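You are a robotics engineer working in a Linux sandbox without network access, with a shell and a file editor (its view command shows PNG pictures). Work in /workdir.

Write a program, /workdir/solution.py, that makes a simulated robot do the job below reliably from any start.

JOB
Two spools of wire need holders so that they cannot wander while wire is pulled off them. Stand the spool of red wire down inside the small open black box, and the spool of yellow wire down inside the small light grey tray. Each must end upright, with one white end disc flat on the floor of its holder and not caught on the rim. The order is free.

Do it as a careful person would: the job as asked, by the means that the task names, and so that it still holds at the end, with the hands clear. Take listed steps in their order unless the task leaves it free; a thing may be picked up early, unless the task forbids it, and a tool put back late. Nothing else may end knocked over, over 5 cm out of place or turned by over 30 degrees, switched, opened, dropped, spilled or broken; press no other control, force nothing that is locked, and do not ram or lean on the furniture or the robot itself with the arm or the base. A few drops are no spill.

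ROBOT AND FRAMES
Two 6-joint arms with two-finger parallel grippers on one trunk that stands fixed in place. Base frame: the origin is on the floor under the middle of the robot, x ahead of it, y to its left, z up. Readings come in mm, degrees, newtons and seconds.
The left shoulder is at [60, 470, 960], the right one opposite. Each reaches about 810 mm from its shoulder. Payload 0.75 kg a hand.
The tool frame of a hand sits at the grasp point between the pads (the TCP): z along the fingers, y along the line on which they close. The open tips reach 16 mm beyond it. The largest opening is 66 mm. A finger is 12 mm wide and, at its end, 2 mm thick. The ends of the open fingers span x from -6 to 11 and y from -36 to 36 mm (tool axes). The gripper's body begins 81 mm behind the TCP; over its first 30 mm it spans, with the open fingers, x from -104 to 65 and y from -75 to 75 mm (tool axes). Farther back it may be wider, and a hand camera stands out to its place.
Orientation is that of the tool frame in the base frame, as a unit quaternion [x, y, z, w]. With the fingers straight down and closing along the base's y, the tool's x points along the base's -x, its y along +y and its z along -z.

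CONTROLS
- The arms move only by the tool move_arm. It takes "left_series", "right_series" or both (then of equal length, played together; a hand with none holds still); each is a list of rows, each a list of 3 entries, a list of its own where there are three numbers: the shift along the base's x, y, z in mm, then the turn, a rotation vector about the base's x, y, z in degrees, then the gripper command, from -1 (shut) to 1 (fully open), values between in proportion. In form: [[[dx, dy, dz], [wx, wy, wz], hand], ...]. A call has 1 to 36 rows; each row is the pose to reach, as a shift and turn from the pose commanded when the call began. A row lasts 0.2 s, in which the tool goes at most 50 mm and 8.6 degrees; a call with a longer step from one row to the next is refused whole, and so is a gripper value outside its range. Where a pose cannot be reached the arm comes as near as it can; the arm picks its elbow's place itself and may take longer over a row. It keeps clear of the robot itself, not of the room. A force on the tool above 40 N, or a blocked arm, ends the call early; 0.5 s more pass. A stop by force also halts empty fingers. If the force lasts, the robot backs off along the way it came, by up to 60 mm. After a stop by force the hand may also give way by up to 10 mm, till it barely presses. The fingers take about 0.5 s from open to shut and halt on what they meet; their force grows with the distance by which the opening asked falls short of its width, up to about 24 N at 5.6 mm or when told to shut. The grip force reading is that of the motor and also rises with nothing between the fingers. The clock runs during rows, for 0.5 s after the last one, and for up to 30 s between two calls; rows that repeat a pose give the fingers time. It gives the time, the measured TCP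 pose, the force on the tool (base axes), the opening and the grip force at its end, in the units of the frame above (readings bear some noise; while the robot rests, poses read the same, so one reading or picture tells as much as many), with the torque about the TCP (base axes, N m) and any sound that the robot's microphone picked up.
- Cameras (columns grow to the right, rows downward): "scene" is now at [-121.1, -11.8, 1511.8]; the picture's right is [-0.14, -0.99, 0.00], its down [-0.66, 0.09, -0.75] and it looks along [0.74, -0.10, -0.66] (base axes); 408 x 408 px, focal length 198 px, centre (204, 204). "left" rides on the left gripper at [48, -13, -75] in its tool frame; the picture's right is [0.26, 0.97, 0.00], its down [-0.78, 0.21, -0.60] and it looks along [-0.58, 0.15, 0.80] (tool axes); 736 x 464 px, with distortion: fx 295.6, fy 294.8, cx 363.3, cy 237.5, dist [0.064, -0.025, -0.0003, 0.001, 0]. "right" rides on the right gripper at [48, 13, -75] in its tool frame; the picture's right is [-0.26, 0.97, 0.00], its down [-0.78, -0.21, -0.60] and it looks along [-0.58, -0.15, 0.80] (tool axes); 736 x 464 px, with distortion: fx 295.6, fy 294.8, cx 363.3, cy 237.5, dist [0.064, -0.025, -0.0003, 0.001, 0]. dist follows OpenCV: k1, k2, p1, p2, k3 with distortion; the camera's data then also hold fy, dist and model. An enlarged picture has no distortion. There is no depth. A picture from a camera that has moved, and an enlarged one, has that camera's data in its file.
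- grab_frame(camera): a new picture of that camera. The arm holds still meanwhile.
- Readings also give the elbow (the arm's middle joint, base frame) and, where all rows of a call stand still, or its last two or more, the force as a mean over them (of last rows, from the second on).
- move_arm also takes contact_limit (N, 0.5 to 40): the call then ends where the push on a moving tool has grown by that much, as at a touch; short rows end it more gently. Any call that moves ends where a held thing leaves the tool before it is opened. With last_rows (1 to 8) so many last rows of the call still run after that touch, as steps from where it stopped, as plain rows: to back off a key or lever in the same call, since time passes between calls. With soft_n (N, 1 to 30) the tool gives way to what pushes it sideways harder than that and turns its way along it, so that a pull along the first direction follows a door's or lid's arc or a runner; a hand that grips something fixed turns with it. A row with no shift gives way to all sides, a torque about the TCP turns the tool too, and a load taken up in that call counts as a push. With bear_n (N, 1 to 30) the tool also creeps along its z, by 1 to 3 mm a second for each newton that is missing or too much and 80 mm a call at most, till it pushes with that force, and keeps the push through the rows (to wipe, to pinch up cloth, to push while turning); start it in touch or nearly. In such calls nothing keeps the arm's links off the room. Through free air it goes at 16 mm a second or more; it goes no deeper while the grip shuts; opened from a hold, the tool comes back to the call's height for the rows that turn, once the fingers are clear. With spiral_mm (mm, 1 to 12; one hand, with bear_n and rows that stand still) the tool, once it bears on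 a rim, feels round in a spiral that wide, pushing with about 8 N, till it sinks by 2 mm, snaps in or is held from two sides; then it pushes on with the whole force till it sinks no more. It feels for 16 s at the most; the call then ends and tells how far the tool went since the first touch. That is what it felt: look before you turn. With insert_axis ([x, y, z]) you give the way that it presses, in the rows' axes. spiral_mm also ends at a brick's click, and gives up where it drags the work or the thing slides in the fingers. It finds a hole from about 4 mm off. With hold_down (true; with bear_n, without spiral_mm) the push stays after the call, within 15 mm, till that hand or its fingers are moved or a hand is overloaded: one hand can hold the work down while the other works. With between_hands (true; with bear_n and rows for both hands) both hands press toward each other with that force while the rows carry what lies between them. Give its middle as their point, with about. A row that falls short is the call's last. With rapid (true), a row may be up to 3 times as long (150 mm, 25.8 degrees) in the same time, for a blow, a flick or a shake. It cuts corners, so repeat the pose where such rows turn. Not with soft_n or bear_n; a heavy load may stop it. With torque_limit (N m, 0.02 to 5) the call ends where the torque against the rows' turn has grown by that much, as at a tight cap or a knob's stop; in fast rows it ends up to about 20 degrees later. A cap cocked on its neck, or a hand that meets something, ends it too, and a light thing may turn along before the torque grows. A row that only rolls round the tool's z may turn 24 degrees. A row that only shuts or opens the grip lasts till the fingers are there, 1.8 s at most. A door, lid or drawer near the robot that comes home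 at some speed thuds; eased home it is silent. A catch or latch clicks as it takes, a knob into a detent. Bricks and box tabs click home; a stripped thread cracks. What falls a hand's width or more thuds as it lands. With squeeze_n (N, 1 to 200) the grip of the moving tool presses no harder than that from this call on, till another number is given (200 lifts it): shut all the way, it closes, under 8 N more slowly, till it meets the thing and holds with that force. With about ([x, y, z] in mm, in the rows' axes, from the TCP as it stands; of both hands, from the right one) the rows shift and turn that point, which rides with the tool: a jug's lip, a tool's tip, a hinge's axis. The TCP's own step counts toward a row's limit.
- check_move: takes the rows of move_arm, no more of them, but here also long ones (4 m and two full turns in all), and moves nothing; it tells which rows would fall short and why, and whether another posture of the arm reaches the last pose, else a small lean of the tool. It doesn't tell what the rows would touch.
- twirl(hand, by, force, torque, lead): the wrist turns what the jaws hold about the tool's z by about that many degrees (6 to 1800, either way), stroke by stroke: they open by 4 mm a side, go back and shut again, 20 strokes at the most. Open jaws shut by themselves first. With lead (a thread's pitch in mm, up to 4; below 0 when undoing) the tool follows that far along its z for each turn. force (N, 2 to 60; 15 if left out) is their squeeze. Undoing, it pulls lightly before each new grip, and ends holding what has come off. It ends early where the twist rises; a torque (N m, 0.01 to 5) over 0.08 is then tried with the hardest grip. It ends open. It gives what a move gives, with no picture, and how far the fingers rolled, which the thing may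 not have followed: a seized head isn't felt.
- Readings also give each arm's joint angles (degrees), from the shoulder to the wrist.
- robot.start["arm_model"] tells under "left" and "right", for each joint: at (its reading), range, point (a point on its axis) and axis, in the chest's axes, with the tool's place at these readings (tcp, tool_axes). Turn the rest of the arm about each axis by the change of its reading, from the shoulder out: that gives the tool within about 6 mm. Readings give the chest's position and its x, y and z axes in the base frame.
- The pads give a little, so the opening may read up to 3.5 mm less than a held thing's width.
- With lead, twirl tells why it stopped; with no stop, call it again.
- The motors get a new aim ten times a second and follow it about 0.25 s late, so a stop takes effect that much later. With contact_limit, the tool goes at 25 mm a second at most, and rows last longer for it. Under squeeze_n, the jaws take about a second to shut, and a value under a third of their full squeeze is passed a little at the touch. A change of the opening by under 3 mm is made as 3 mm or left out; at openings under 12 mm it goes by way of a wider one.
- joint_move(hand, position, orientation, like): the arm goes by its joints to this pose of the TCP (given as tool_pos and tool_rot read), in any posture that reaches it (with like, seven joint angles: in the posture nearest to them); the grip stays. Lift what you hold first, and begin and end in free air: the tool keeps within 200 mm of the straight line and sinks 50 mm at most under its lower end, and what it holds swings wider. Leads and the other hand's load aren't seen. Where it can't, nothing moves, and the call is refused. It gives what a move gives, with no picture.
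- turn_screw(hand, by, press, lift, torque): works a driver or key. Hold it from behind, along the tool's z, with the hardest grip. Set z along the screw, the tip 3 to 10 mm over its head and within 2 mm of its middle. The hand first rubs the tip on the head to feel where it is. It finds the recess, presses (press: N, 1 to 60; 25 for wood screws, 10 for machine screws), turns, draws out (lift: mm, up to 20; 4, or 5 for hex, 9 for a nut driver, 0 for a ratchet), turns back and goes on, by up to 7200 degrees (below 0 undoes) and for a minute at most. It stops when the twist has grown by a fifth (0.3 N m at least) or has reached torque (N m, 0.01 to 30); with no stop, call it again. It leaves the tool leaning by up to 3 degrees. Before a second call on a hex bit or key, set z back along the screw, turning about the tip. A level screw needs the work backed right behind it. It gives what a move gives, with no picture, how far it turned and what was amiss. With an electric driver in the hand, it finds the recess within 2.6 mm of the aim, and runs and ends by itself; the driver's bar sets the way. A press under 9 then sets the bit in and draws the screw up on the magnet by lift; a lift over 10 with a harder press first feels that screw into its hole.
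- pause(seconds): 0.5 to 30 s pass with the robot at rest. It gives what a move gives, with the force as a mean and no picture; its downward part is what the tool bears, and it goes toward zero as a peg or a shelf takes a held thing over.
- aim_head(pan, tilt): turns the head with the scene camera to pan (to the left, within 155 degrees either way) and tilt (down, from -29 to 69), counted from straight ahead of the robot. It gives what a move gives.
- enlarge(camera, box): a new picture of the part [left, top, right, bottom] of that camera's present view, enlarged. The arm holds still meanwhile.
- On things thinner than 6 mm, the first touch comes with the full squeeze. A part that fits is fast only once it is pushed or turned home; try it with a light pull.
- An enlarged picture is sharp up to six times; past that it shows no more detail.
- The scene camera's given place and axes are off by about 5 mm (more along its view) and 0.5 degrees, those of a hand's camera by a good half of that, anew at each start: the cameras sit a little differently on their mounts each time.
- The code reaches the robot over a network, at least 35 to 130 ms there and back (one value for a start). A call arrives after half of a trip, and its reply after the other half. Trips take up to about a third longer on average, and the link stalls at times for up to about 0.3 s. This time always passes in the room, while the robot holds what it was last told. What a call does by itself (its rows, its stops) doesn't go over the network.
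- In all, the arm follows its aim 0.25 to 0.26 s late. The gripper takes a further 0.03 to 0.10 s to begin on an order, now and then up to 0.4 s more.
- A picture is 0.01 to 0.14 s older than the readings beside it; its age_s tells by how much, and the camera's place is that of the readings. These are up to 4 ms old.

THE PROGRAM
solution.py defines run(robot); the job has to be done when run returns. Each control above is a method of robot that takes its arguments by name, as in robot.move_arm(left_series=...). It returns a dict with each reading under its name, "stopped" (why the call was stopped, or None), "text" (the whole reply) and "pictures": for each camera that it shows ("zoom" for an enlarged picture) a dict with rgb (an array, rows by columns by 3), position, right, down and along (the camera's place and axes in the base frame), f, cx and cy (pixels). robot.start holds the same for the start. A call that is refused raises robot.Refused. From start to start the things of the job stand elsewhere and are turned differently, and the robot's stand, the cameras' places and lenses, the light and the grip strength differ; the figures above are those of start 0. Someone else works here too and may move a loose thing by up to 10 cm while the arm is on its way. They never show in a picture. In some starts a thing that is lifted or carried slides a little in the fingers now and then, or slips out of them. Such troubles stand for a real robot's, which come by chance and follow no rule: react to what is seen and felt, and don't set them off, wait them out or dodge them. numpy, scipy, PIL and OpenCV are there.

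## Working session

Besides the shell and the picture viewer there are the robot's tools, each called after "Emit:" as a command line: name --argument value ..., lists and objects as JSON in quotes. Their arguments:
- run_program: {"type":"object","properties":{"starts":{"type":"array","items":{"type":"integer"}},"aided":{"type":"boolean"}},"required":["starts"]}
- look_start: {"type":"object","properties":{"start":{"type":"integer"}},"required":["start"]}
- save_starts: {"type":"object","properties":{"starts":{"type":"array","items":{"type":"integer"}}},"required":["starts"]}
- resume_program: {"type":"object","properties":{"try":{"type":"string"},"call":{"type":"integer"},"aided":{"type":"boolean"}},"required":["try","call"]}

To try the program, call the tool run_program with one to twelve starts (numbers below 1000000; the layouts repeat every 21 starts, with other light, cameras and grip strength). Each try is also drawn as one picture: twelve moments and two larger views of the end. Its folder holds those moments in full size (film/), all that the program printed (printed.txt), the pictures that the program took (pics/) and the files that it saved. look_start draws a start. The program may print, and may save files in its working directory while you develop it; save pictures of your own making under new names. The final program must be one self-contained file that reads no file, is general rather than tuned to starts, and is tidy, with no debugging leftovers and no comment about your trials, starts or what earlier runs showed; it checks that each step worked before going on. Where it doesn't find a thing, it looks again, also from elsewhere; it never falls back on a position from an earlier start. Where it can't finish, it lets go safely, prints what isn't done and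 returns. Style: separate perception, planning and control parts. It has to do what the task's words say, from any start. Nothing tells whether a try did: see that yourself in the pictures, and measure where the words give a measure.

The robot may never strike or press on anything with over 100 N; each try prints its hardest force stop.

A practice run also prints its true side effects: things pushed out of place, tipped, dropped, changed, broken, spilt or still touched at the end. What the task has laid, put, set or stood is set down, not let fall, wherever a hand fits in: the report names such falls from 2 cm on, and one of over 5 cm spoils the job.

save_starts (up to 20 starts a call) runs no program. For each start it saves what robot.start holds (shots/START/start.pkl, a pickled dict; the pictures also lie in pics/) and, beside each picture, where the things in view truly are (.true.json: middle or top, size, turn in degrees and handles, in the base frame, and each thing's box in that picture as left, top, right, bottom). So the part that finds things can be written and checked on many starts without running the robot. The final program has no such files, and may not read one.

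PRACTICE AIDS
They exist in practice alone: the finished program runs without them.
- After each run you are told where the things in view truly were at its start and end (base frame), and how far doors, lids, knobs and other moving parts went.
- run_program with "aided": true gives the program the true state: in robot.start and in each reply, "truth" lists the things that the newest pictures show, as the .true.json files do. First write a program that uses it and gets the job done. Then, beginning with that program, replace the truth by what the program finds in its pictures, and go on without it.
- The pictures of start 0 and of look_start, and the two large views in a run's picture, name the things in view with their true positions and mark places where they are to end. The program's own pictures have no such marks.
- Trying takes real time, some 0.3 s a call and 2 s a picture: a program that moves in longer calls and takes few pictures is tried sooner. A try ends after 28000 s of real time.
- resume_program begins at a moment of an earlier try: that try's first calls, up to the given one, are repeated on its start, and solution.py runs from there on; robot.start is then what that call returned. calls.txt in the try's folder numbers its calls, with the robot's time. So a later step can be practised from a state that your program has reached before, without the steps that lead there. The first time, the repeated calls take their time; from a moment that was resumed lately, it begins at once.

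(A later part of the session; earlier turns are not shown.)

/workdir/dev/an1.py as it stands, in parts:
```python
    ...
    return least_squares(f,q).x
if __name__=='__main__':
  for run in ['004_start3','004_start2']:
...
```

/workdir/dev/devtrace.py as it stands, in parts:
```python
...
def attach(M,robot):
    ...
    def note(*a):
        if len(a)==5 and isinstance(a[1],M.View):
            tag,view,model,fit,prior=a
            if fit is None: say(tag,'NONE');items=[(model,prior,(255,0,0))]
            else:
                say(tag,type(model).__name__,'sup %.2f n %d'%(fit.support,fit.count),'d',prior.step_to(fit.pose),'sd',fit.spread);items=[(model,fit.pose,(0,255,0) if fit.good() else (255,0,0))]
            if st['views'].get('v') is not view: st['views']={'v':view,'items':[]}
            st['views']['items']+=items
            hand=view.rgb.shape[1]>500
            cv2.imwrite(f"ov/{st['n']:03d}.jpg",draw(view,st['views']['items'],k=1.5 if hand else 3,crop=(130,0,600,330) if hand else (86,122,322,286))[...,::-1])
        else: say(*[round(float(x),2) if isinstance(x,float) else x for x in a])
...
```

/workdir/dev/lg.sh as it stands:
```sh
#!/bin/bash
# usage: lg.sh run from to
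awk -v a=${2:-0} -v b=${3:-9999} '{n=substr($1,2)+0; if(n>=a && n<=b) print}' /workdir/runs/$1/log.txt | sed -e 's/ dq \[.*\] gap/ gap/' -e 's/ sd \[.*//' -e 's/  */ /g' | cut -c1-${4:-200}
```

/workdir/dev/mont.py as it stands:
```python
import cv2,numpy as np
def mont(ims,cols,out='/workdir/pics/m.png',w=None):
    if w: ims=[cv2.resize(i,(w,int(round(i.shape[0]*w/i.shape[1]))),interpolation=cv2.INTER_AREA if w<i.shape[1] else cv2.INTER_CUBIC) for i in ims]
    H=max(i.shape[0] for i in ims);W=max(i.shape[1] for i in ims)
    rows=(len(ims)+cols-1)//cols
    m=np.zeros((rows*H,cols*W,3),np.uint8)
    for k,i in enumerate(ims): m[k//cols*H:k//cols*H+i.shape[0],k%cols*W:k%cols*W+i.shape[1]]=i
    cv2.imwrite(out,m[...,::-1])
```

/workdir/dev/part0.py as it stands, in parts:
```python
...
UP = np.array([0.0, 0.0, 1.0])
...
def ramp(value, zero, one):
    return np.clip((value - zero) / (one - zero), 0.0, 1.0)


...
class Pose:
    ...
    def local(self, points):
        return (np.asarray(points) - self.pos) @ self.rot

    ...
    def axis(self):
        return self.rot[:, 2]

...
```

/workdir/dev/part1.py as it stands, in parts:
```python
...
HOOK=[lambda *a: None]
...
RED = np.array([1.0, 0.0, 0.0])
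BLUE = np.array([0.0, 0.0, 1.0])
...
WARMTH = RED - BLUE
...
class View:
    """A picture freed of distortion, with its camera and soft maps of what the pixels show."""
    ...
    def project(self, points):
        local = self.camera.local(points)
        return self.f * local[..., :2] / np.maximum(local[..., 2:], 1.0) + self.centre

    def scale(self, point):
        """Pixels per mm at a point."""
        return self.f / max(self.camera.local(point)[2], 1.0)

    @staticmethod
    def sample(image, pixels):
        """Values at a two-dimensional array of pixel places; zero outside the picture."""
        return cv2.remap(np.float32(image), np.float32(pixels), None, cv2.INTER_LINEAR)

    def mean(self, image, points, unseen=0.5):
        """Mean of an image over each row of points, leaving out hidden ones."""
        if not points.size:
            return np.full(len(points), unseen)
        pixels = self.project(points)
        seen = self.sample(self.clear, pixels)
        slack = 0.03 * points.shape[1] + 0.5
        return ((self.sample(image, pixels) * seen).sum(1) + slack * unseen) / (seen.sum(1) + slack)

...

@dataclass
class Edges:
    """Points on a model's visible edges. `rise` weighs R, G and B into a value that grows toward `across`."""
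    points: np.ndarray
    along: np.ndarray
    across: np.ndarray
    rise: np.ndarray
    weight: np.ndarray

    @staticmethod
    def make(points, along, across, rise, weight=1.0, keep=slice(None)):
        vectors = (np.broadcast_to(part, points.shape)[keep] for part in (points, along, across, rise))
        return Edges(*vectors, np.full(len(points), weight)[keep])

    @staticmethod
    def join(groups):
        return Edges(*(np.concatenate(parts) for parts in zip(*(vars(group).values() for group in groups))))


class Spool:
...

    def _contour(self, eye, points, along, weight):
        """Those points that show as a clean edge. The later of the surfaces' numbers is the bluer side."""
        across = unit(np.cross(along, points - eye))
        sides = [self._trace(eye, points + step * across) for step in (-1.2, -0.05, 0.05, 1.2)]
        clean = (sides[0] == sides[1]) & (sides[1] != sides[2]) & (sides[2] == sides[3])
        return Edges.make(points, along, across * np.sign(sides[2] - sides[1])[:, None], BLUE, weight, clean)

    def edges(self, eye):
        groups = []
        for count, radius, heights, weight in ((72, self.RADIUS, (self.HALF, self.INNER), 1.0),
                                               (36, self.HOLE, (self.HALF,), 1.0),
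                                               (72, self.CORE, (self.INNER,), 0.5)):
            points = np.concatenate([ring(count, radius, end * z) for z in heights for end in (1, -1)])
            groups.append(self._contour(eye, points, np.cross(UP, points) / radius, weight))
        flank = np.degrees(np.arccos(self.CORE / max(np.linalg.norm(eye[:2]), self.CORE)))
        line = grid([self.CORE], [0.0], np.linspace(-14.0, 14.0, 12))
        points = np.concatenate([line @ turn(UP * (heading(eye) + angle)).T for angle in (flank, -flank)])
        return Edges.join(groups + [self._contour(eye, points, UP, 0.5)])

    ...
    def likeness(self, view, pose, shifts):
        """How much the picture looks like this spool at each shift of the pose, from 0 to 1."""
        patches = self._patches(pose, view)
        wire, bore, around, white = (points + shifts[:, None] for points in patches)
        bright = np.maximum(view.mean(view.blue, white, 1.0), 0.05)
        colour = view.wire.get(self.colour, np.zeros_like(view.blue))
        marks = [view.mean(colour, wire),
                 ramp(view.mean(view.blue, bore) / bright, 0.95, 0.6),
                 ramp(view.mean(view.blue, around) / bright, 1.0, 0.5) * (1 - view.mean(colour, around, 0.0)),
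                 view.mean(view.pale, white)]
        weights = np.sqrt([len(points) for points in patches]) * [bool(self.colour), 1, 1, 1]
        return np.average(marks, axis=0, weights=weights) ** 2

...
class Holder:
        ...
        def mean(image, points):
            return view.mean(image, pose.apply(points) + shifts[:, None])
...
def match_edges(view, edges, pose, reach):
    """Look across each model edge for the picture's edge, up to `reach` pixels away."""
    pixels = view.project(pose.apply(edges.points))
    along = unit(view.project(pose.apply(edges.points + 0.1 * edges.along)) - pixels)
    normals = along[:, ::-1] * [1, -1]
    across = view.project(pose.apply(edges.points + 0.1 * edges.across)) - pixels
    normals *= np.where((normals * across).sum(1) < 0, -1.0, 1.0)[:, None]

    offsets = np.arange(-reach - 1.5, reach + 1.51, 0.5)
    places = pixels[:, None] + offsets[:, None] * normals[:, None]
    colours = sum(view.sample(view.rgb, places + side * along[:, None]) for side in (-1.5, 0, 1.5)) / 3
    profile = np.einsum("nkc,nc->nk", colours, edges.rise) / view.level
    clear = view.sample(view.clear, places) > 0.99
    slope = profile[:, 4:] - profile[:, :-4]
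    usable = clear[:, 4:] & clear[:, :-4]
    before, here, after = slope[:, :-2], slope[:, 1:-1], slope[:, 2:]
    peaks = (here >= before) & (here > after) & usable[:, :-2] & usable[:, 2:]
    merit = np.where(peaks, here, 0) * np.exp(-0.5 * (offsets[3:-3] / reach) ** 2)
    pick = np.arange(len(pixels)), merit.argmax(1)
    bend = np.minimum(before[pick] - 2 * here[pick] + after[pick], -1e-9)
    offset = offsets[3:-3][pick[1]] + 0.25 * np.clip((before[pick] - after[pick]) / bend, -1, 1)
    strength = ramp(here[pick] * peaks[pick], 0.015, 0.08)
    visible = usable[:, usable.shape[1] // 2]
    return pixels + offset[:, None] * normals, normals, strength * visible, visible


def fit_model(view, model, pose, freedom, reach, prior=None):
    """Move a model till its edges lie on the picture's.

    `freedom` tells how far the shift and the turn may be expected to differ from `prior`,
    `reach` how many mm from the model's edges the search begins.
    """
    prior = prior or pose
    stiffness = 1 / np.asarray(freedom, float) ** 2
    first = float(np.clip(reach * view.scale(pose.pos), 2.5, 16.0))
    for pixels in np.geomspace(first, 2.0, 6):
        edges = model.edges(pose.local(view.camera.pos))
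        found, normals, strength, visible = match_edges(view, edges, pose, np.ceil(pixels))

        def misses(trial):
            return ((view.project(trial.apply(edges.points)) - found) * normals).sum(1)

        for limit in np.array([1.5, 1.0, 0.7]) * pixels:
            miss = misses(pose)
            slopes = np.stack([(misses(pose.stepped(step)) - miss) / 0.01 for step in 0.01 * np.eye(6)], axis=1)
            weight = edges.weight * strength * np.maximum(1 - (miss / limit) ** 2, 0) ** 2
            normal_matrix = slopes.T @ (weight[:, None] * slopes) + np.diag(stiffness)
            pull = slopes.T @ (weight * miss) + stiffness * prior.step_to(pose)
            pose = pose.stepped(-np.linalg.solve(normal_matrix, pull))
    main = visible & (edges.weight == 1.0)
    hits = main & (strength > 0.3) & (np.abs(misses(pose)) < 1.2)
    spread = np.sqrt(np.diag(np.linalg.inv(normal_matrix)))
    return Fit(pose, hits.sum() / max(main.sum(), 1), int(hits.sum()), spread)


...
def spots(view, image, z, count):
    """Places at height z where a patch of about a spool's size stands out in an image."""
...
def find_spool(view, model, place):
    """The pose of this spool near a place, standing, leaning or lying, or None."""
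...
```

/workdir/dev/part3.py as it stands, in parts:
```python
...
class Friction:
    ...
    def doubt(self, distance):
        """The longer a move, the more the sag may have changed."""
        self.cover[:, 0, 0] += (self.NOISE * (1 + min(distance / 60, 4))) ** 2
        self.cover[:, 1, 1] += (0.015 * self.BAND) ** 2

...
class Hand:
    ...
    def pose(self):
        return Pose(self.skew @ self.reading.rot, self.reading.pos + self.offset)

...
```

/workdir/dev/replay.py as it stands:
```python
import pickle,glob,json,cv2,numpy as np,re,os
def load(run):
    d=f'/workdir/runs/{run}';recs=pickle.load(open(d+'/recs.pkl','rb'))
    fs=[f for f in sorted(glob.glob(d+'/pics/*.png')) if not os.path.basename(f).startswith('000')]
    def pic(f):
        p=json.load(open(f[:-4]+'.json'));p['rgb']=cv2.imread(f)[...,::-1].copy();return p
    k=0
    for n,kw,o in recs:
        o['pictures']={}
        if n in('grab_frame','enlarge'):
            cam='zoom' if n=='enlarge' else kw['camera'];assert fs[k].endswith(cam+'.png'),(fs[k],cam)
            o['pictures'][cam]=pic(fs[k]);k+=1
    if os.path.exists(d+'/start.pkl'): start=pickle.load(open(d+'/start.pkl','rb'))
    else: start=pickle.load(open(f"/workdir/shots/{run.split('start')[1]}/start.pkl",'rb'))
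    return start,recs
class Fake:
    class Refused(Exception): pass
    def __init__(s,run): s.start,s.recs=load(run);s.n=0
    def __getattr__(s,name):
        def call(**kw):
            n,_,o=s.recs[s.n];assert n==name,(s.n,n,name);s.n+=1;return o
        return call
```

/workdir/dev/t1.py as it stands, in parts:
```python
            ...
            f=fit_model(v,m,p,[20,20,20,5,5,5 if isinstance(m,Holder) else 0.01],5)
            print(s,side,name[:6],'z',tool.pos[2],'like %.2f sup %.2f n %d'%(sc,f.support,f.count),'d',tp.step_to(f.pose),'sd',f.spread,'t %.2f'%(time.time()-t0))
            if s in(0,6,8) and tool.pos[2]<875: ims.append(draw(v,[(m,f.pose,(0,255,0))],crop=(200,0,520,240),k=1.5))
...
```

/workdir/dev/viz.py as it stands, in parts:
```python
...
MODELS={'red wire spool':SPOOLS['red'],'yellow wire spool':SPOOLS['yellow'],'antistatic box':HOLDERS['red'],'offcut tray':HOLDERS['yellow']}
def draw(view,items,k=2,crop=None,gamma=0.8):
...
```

View /workdir/pics/m.png

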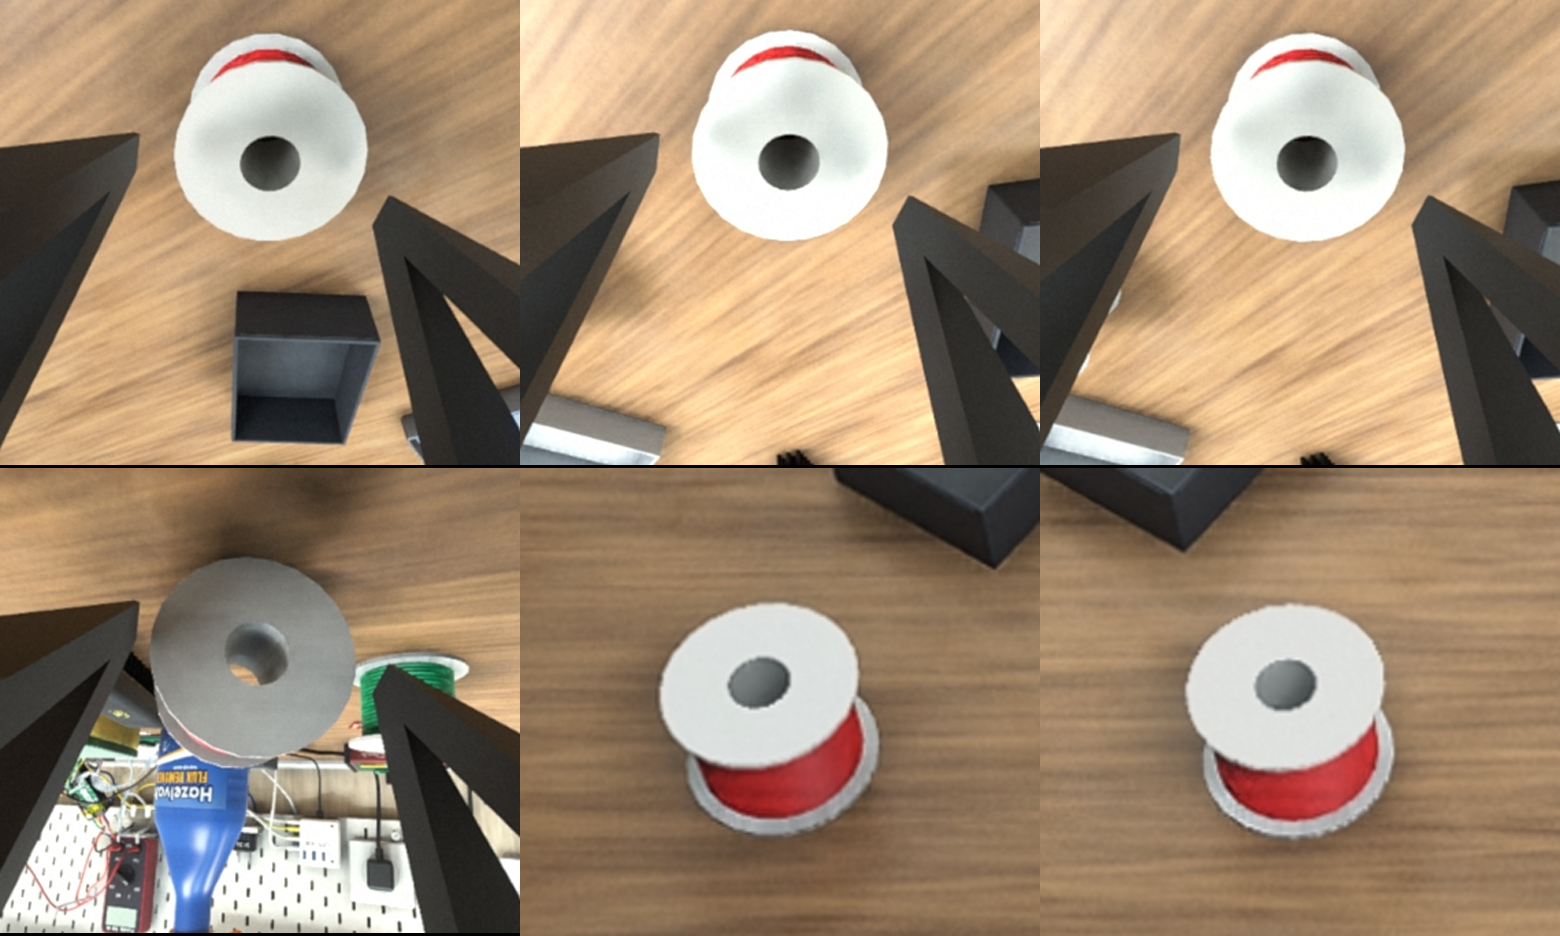

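```bash
cd /workdir/dev; ./lg.sh 011_start47 29 45 170 | grep -v move; ./lg.sh 011_start27 36 62 170 | grep -v "move" | head -50;  ./lg.sh 011_start27 126 132 170; python3 - <<'E'
import cv2
from mont import mont
ims=[cv2.imread(f'/workdir/runs/{r}/ov/{n:03d}.jpg')[...,::-1] for r,n in (('011_start47',31),('011_start27',38),('011_start27',127),('011_start27',132),('011_start46',78),('011_start46',71))]
mont(ims,3,w=530)
E
```

```text
[30 47.0] TRUTH [('redool', [506.0, 253.0, 788.0], 90, 169.0), ('yelool', [307.0, -149.0, 779.0], 0, 137.0), ('offray', [490.0, -142.0, 770.0], 0, -176.0), ('antbox', [52
[31 47.0] spool Spool sup 0.11 n 13 d [-2.1 0.6 0. -4.1 -0.9 2.5]
[31 47.0] likeness 0.52 wire 0.85 tilt 63.94
[32 47.0] spool Spool sup 0.23 n 29 d [ 3.9 -1.3 -0. -6.2 6.3 -3. ]
[32 47.0] likeness 0.36 wire 0.83 tilt 80.57
[33 47.0] spool Spool sup 0.21 n 33 d [2.7 4.6 0. 7.8 1.5 4.5]
[33 47.0] likeness 0.42 wire 0.8 tilt 37.57
[34 47.0] spool Spool sup 1.00 n 153 d [ 0. 0. -0. -0.1 -0.3 -0.1]
[34 47.0] likeness 0.98 wire 0.98 tilt 0.34
[36 47.0] spool Spool sup 0.12 n 15 d [-2. 0.8 0. -4.7 -0.7 2.3]
[36 47.0] likeness 0.51 wire 0.85 tilt 64.54
[37 47.0] spool Spool sup 0.21 n 25 d [ 3.8 -1.2 -0. -5.9 6.9 -3. ]
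[37 47.0] likeness 0.25 wire 0.83 tilt 80.23
[38 47.0] spool Spool sup 0.19 n 31 d [2.8 4.5 0. 7.7 1.5 4.7]
[38 47.0] likeness 0.44 wire 0.8 tilt 37.71
[40 47.0] spool Spool sup 0.08 n 8 d [-1.8 1.2 0. -5.8 -0.7 2.9]
[40 47.0] likeness 0.52 wire 0.84 tilt 65.72
[41 47.0] spool Spool sup 0.36 n 54 d [ 1. 1.5 -0. -0.7 -9.3 -2.6]
[41 47.0] likeness 0.01 wire 0.11 tilt 36.28
[42 47.0] spool Spool sup 0.20 n 24 d [ 4.3 -0.8 -0. -4.2 1.7 -4.1]
[42 47.0] likeness 0.41 wire 0.84 tilt 79.05
[43 47.0] spool Spool sup 0.19 n 31 d [ 2.7 4.7 0. 7.6 -1. 1.7]
[43 47.0] likeness 0.51 wire 0.79 tilt 37.34
[37 60.3] TRUTH [('redool', [442.0, 109.0, 790.0], 90, 68.0), ('yelool', [252.0, -48.0, 779.0], 0, 149.0), ('offray', [376.0, -198.0, 770.0], 0, 75.0), ('antbox', [432.0,
[38 60.3] spool Spool sup 0.31 n 46 d [-4.2 0.5 -0. 2.9 6.6 4.3]
[38 60.3] likeness 0.69 wire 0.85 tilt 67.06
[39 60.3] spool Spool sup 0.35 n 52 d [-0.9 1. 0. -1.6 11.3 2.5]
[39 60.3] likeness 0.69 wire 0.87 tilt 68.35
[40 60.3] spool Spool sup 1.00 n 148 d [ 0.1 0.1 -0. -0.1 -0.7 -4.3]
[40 60.3] likeness 0.98 wire 0.98 tilt 0.66
[42 60.3] spool Spool sup 0.28 n 42 d [-4.1 0.6 -0. 1.1 8.4 2.9]
[42 60.3] likeness 0.66 wire 0.86 tilt 67.43
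[43 60.3] spool Spool sup 0.33 n 51 d [-0.9 1.1 0. 2.5 8. 5.3]
[43 60.3] likeness 0.7 wire 0.84 tilt 67.95
[45 60.3] spool Spool sup 0.34 n 50 d [-4.5 0.5 -0. 2.5 7.6 3.9]
[45 60.3] likeness 0.7 wire 0.86 tilt 67.6
[46 60.3] spool Spool sup 0.29 n 35 d [ 0.6 -3.2 0. 1.2 0. -1. ]
[46 60.3] likeness 0.27 wire 0.11 tilt 44.71
[47 60.3] spool Spool sup 0.36 n 54 d [-0.5 0.9 0. 3.7 6.3 4.8]
[47 60.3] likeness 0.72 wire 0.85 tilt 67.32
[50 60.3] spool Spool sup 0.33 n 49 d [-4.4 0.4 -0. 1.2 8.1 3.2]
[50 60.3] likeness 0.67 wire 0.85 tilt 67.25
[51 60.3] spool Spool sup 0.36 n 55 d [-0.8 1. 0. 3.7 7.2 5.6]
[51 60.3] likeness 0.68 wire 0.85 tilt 67.96
[53 60.3] spool Spool sup 0.33 n 49 d [-4.4 0.4 -0. 1.4 8.1 3.2]
[53 60.3] likeness 0.67 wire 0.85 tilt 67.42
[54 60.3] spool Spool sup 0.38 n 56 d [ 4.1 -2.6 0. 0.9 -5.9 0.9]
[54 60.3] likeness 0.02 wire 0.11 tilt 39.05
[55 60.3] spool Spool sup 0.38 n 57 d [-0.7 0.8 0. 2.9 7. 4.7]
[55 60.3] likeness 0.71 wire 0.85 tilt 67.39
[58 79.8] spool Spool sup 0.27 n 28 d [ 0.6 2.5 0. -2.1 0.1 2.7]
[58 79.8] likeness 0.68 wire 0.82 tilt 58.79
[58 79.8] spool Spool sup 0.04 n 2 d [ 6.4 -2.7 0. 15.4 -1.8 -6.8]
[58 79.8] likeness 0.22 wire 0.34 tilt 90.45
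[58 79.8] spool Spool sup 0.41 n 41 d [-2.5 -2.7 -0. -2.3 -1.7 -2.2]
[58 79.8] likeness 0.63 wire 0.71 tilt 57.24
[60 85.3] spool Spool sup 0.83 n 101 d [ -0.2 -0.2 0. -14.9 2.2 -4.5]
[60 85.3] likeness 0.97 wire 0.98 tilt 87.69
[61 91.3] scene {'yellow': (array([261.6, -45. , 779. ]), 0), 'red': (array([443.3, 107.9, 788.6]), 88)} {'red': (array([439.2, 115.4, 790. ]), 69), 'yellow': (array([ 38
[61 91.3] plan red left False [330. 156. 760.] lean 0.0 gc 70.0 cost 106.62
[126 200.1] TRUTH [('redool', [331.0, 154.0, 787.0], 90, 128.0), ('yelool', [252.0, -48.0, 779.0], 0, 149.0), ('offray', [376.0, -198.0, 770.0], 0, 75.0), ('antbox', [433
[127 200.1] spool Spool sup 0.91 n 144 d [-0.9 -1.8 -0. 2.4 2.4 -6.7]
[127 200.1] likeness 0.83 wire 0.98 tilt 89.86
[128 200.1] spool Spool sup 1.00 n 149 d [ 0.1 0. -0. -0.1 -0.7 -5.6]
[128 200.1] likeness 0.98 wire 0.98 tilt 0.67
[128 200.1] scene {'red': (array([339.1, 155.6, 787.9]), 90), 'yellow': (array([261.6, -45. , 779. ]), 0)} {'red': (array([440.3, 115.3, 790. ]), 68), 'yellow': (array([ 
[128 200.1] plan red left False [378. 280. 760.] lean -50 gc 0.0 cost 48.44
[129 212.3] move left 28 to [282.2 103.8 851.7] err [-2.8 -8.5 -1.3 -1.1 -1.1 -0.1] gap 65.9 
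[130 212.3] search 0.54
[130 212.3] fit Spool sup 0.76 n 113 d [-14.2 -3.4 -2.6 0.4 -0.5 2.3]
[130 212.3] pick miss 80.0 [5.9 8.6 2.4] turn [1.4 0.6 2.4]
[131 214.9] move left 7 to [297.7 128.4 810.5] err [ 0.3 -0.1 0.3 -0. 0. -0.4] gap 65.9 
[132 214.9] search 0.26
[132 214.9] fit NONE
```

View /workdir/pics/m.png

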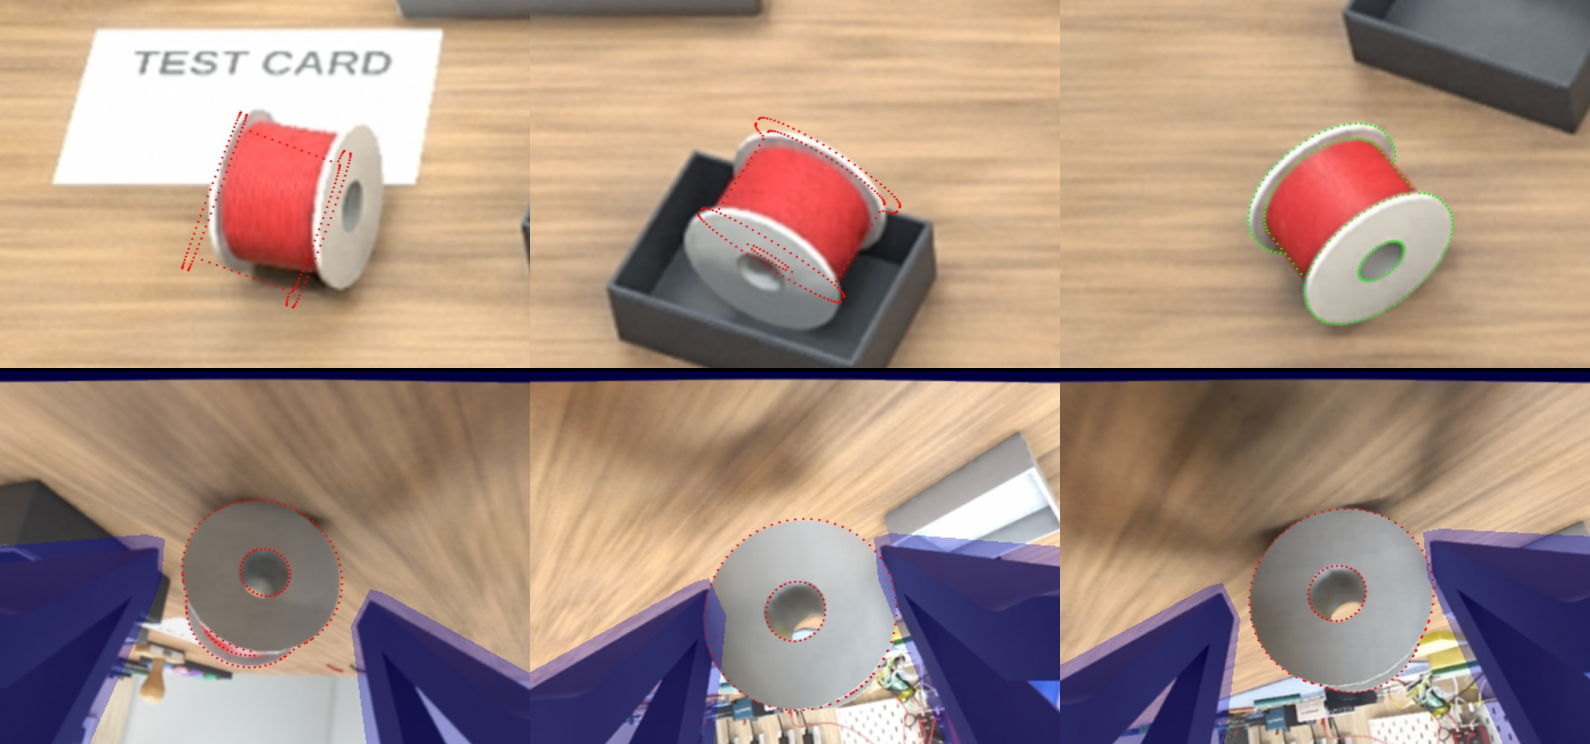

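```bash
cd /workdir/dev; mkdir -p v2; cp part*.py v2/; cat viz.py; python3 - <<'E'
import re
s=open('part1.py').read()
s=s.replace('''@dataclass
class Edges:
    """Points on a model's visible edges. `rise` weighs R, G and B into a value that grows toward `across`."""
    points: np.ndarray
    along: np.ndarray
    across: np.ndarray
    rise: np.ndarray
    weight: np.ndarray

    @staticmethod
    def make(points, along, across, rise, weight=1.0, keep=slice(None)):
        vectors = (np.broadcast_to(part, points.shape)[keep] for part in (points, along, across, rise))
        return Edges(*vectors, np.full(len(points), weight)[keep])
''','''@dataclass
class Edges:
    """Points on a model's visible edges.

    `rise` weighs R, G and B into a value that grows toward `across`; any other change counts by `doubt`.
    """
    points: np.ndarray
    along: np.ndarray
    across: np.ndarray
    rise: np.ndarray
    weight: np.ndarray
    doubt: np.ndarray

    @staticmethod
    def make(points, along, across, rise, weight=1.0, doubt=0.0, keep=slice(None)):
        vectors = (np.broadcast_to(part, points.shape)[keep] for part in (points, along, across, rise))
        return Edges(*vectors, *(np.full(len(points), part)[keep] for part in (weight, doubt)))
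''')
s=s.replace('''    def _contour(self, eye, points, along, weight):''','''    @staticmethod
    def _shade(pose):
        """From 0 for discs that face the light above to 1 for discs on edge, which may look dark grey."""
        return float(ramp(np.linalg.norm(pose.axis[:2]), 0.4, 0.8))

    def _contour(self, eye, shade, points, along, weight):''')
s=s.replace('''        return Edges.make(points, along, across * np.sign(sides[2] - sides[1])[:, None], BLUE, weight, clean)

    def edges(self, eye):
        groups = []
        for count''','''        across *= np.sign(sides[2] - sides[1])[:, None]
        return Edges.make(points, along, across, BLUE - 0.7 * shade * RED, weight, 0.3 * shade, clean)

    def edges(self, pose, view):
        eye, shade, groups = pose.local(view.camera.pos), self._shade(pose), []
        for count''')
s=s.replace("self._contour(eye, points, np.cross(UP, points) / radius, weight)","self._contour(eye, shade, points, np.cross(UP, points) / radius, weight)")
s=s.replace("self._contour(eye, points, UP, 0.5)","self._contour(eye, shade, points, UP, 0.5)")
s=s.replace('''        marks = [view.mean(colour, wire),
                 ramp(view.mean(view.blue, bore) / bright, 0.95, 0.6),
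                 ramp(view.mean(view.blue, around) / bright, 1.0, 0.5) * (1 - view.mean(colour, around, 0.0)),
                 view.mean(view.pale, white)]
        weights = np.sqrt([len(points) for points in patches]) * [bool(self.colour), 1, 1, 1]
''','''        shade = self._shade(pose)
        outline = ramp(view.mean(view.blue, around) / bright, 1.0, 0.5)
        if shade:
            outline += shade * (0.5 + 0.5 * view.mean(view.warm, around) - outline)
        marks = [view.mean(colour, wire),
                 ramp(view.mean(view.blue, bore) / bright, 0.95, 0.6),
                 outline * (1 - view.mean(colour, around, 0.0)),
                 view.mean(1 - view.warm if shade > 0.5 else view.pale, white)]
        weights = np.sqrt([len(points) for points in patches]) * [bool(self.colour), 1 - shade, 1, 1]
''')
s=s.replace('''    def edges(self, eye):
        outline = RED - 0.7 * BLUE if self.black else WARMTH
        groups = []''','''    def edges(self, pose, view):
        eye, groups = pose.local(view.camera.pos), []
        outline = RED - 0.7 * BLUE if self.black else WARMTH''')
s=s.replace('''    def edges(self, eye):
        groups = []
        for mirror''','''    def edges(self, pose, view):
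        groups = []
        for mirror''')
s=s.replace('''    profile = np.einsum("nkc,nc->nk", colours, edges.rise) / view.level
    clear = view.sample(view.clear, places) > 0.99
    slope = profile[:, 4:] - profile[:, :-4]
''','''    change = (colours[:, 4:] - colours[:, :-4]) / view.level
    slope = np.maximum(np.einsum("nkc,nc->nk", change, edges.rise),
                       edges.doubt[:, None] * np.linalg.norm(change, axis=2))
    clear = view.sample(view.clear, places) > 0.99
''')
s=s.replace("edges = model.edges(pose.local(view.camera.pos))","edges = model.edges(pose, view)")
open('part1.py','w').write(s)
v=open('viz.py').read().replace("model.edges(pose.local(view.camera.pos))","model.edges(pose,view)")
open('viz.py','w').write(v)
E
grep -n edges viz.py
```

```text
import sys,pickle
sys.path.insert(0,'/workdir/dev')
from part1 import *
from mont import mont
np.set_printoptions(suppress=True,linewidth=200,precision=1)
MODELS={'red wire spool':SPOOLS['red'],'yellow wire spool':SPOOLS['yellow'],'antistatic box':HOLDERS['red'],'offcut tray':HOLDERS['yellow']}
def draw(view,items,k=2,crop=None,gamma=0.8):
    im=(255*(np.clip(view.rgb,0,255)/255)**gamma)
    im[view.clear<.5]=im[view.clear<.5]*0.7+[0,0,60]
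    im=cv2.resize(im.astype(np.uint8),None,fx=k,fy=k,interpolation=cv2.INTER_CUBIC)
    for model,pose,col in items:
        e=model.edges(pose.local(view.camera.pos))
        for u in view.project(pose.apply(e.points)):
            if np.abs(u).max()<5000: cv2.circle(im,tuple(int(x) for x in np.round(((u+.5)*k-.5)*16)),14,col,-1,cv2.LINE_AA,4)
    if crop: im=im[int(crop[1]*k):int(crop[3]*k),int(crop[0]*k):int(crop[2]*k)]
    return np.ascontiguousarray(im)
12:        e=model.edges(pose,view)
```

```bash
cd /workdir/dev; cat > t7.py <<'E'
"""offline: find_spool on every head zoom that shows a tilted spool"""
import sys,glob,time
from viz import *
import replay
def cases(pats):
    for run in sorted(sum((glob.glob('/workdir/runs/'+p+'*') for p in pats),[])):
        run=run.split('/')[-1]
        try: start,recs=replay.load(run)
        except Exception as e: print(run,'skip',repr(e)[:80]);continue
        seen=set()
        for i,(n,kw,o) in enumerate(recs):
            if n=='enlarge' and kw['box'][2]-kw['box'][0]<100:
                for t in o.get('truth',[]):
                    if t['name'] in('red wire spool','yellow wire spool') and 5<t.get('tilt',0)<175:
                        v=View(o['pictures']['zoom']);u=v.project(np.array(t['centre']))
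                        key=(t['name'],tuple(np.round(np.array(t['centre'])/4)))
                        if key in seen or np.abs(u-204).max()>50: continue
                        seen.add(key);yield run,i+1,v,t
if __name__=='__main__':
    ims=[];last=[]
    HOOK[0]=lambda *a: last.append(a)
    for run,i,v,t in cases(sys.argv[1:]):
        m=MODELS[t['name']];seed=min(spots(v,v.wire[m.colour],BENCH_Z+25,2),key=lambda p:np.linalg.norm(p-t['centre']))
        t0=time.time();p=find_spool(v,m,seed);f=last[-2][3]
        print(run,i,m.colour,'true tilt',t['tilt'],'->',None if p is None else (round(p.tilt),p.pos-t['centre']),'sup %.2f'%f.support,'like %.2f'%last[-1][1],'%.1fs'%(time.time()-t0))
        ims.append(draw(v,[(m,f.pose,(0,255,0) if p else (255,0,0))],k=2,crop=(124,124,284,284)))
    mont(ims,min(5,len(ims)))
E
python3 t7.py 008_start1 011
```

```text
011_start22 28 red true tilt 140 -> (39, array([-0. , -1.8, -1.7])) sup 1.00 like 0.77 1.0s
011_start24 28 red true tilt 90 -> (89, array([ 5.9, -3.7,  0.4])) sup 0.72 like 0.97 1.1s
011_start27 38 red true tilt 90 -> (90, array([ 8.6,  3. , -2. ])) sup 0.99 like 0.76 1.1s
011_start27 77 red true tilt 90 -> (90, array([ 8.2,  2.6, -2. ])) sup 0.98 like 0.76 1.0s
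011_start27 127 red true tilt 90 -> (90, array([8. , 1.5, 1. ])) sup 1.00 like 0.97 1.0s
011_start46 40 yellow true tilt 90 -> (85, array([-6.1, -0.8, -0.6])) sup 0.75 like 0.76 1.0s
011_start46 63 yellow true tilt 90 -> (89, array([-6.5,  3. ,  0.1])) sup 0.96 like 0.97 0.9s
011_start47 31 red true tilt 90 -> (89, array([ -1.6, -11.3,   0.1])) sup 0.86 like 0.77 0.9s
011_start51 57 yellow true tilt 30 -> None sup 0.21 like 0.66 1.0s
```

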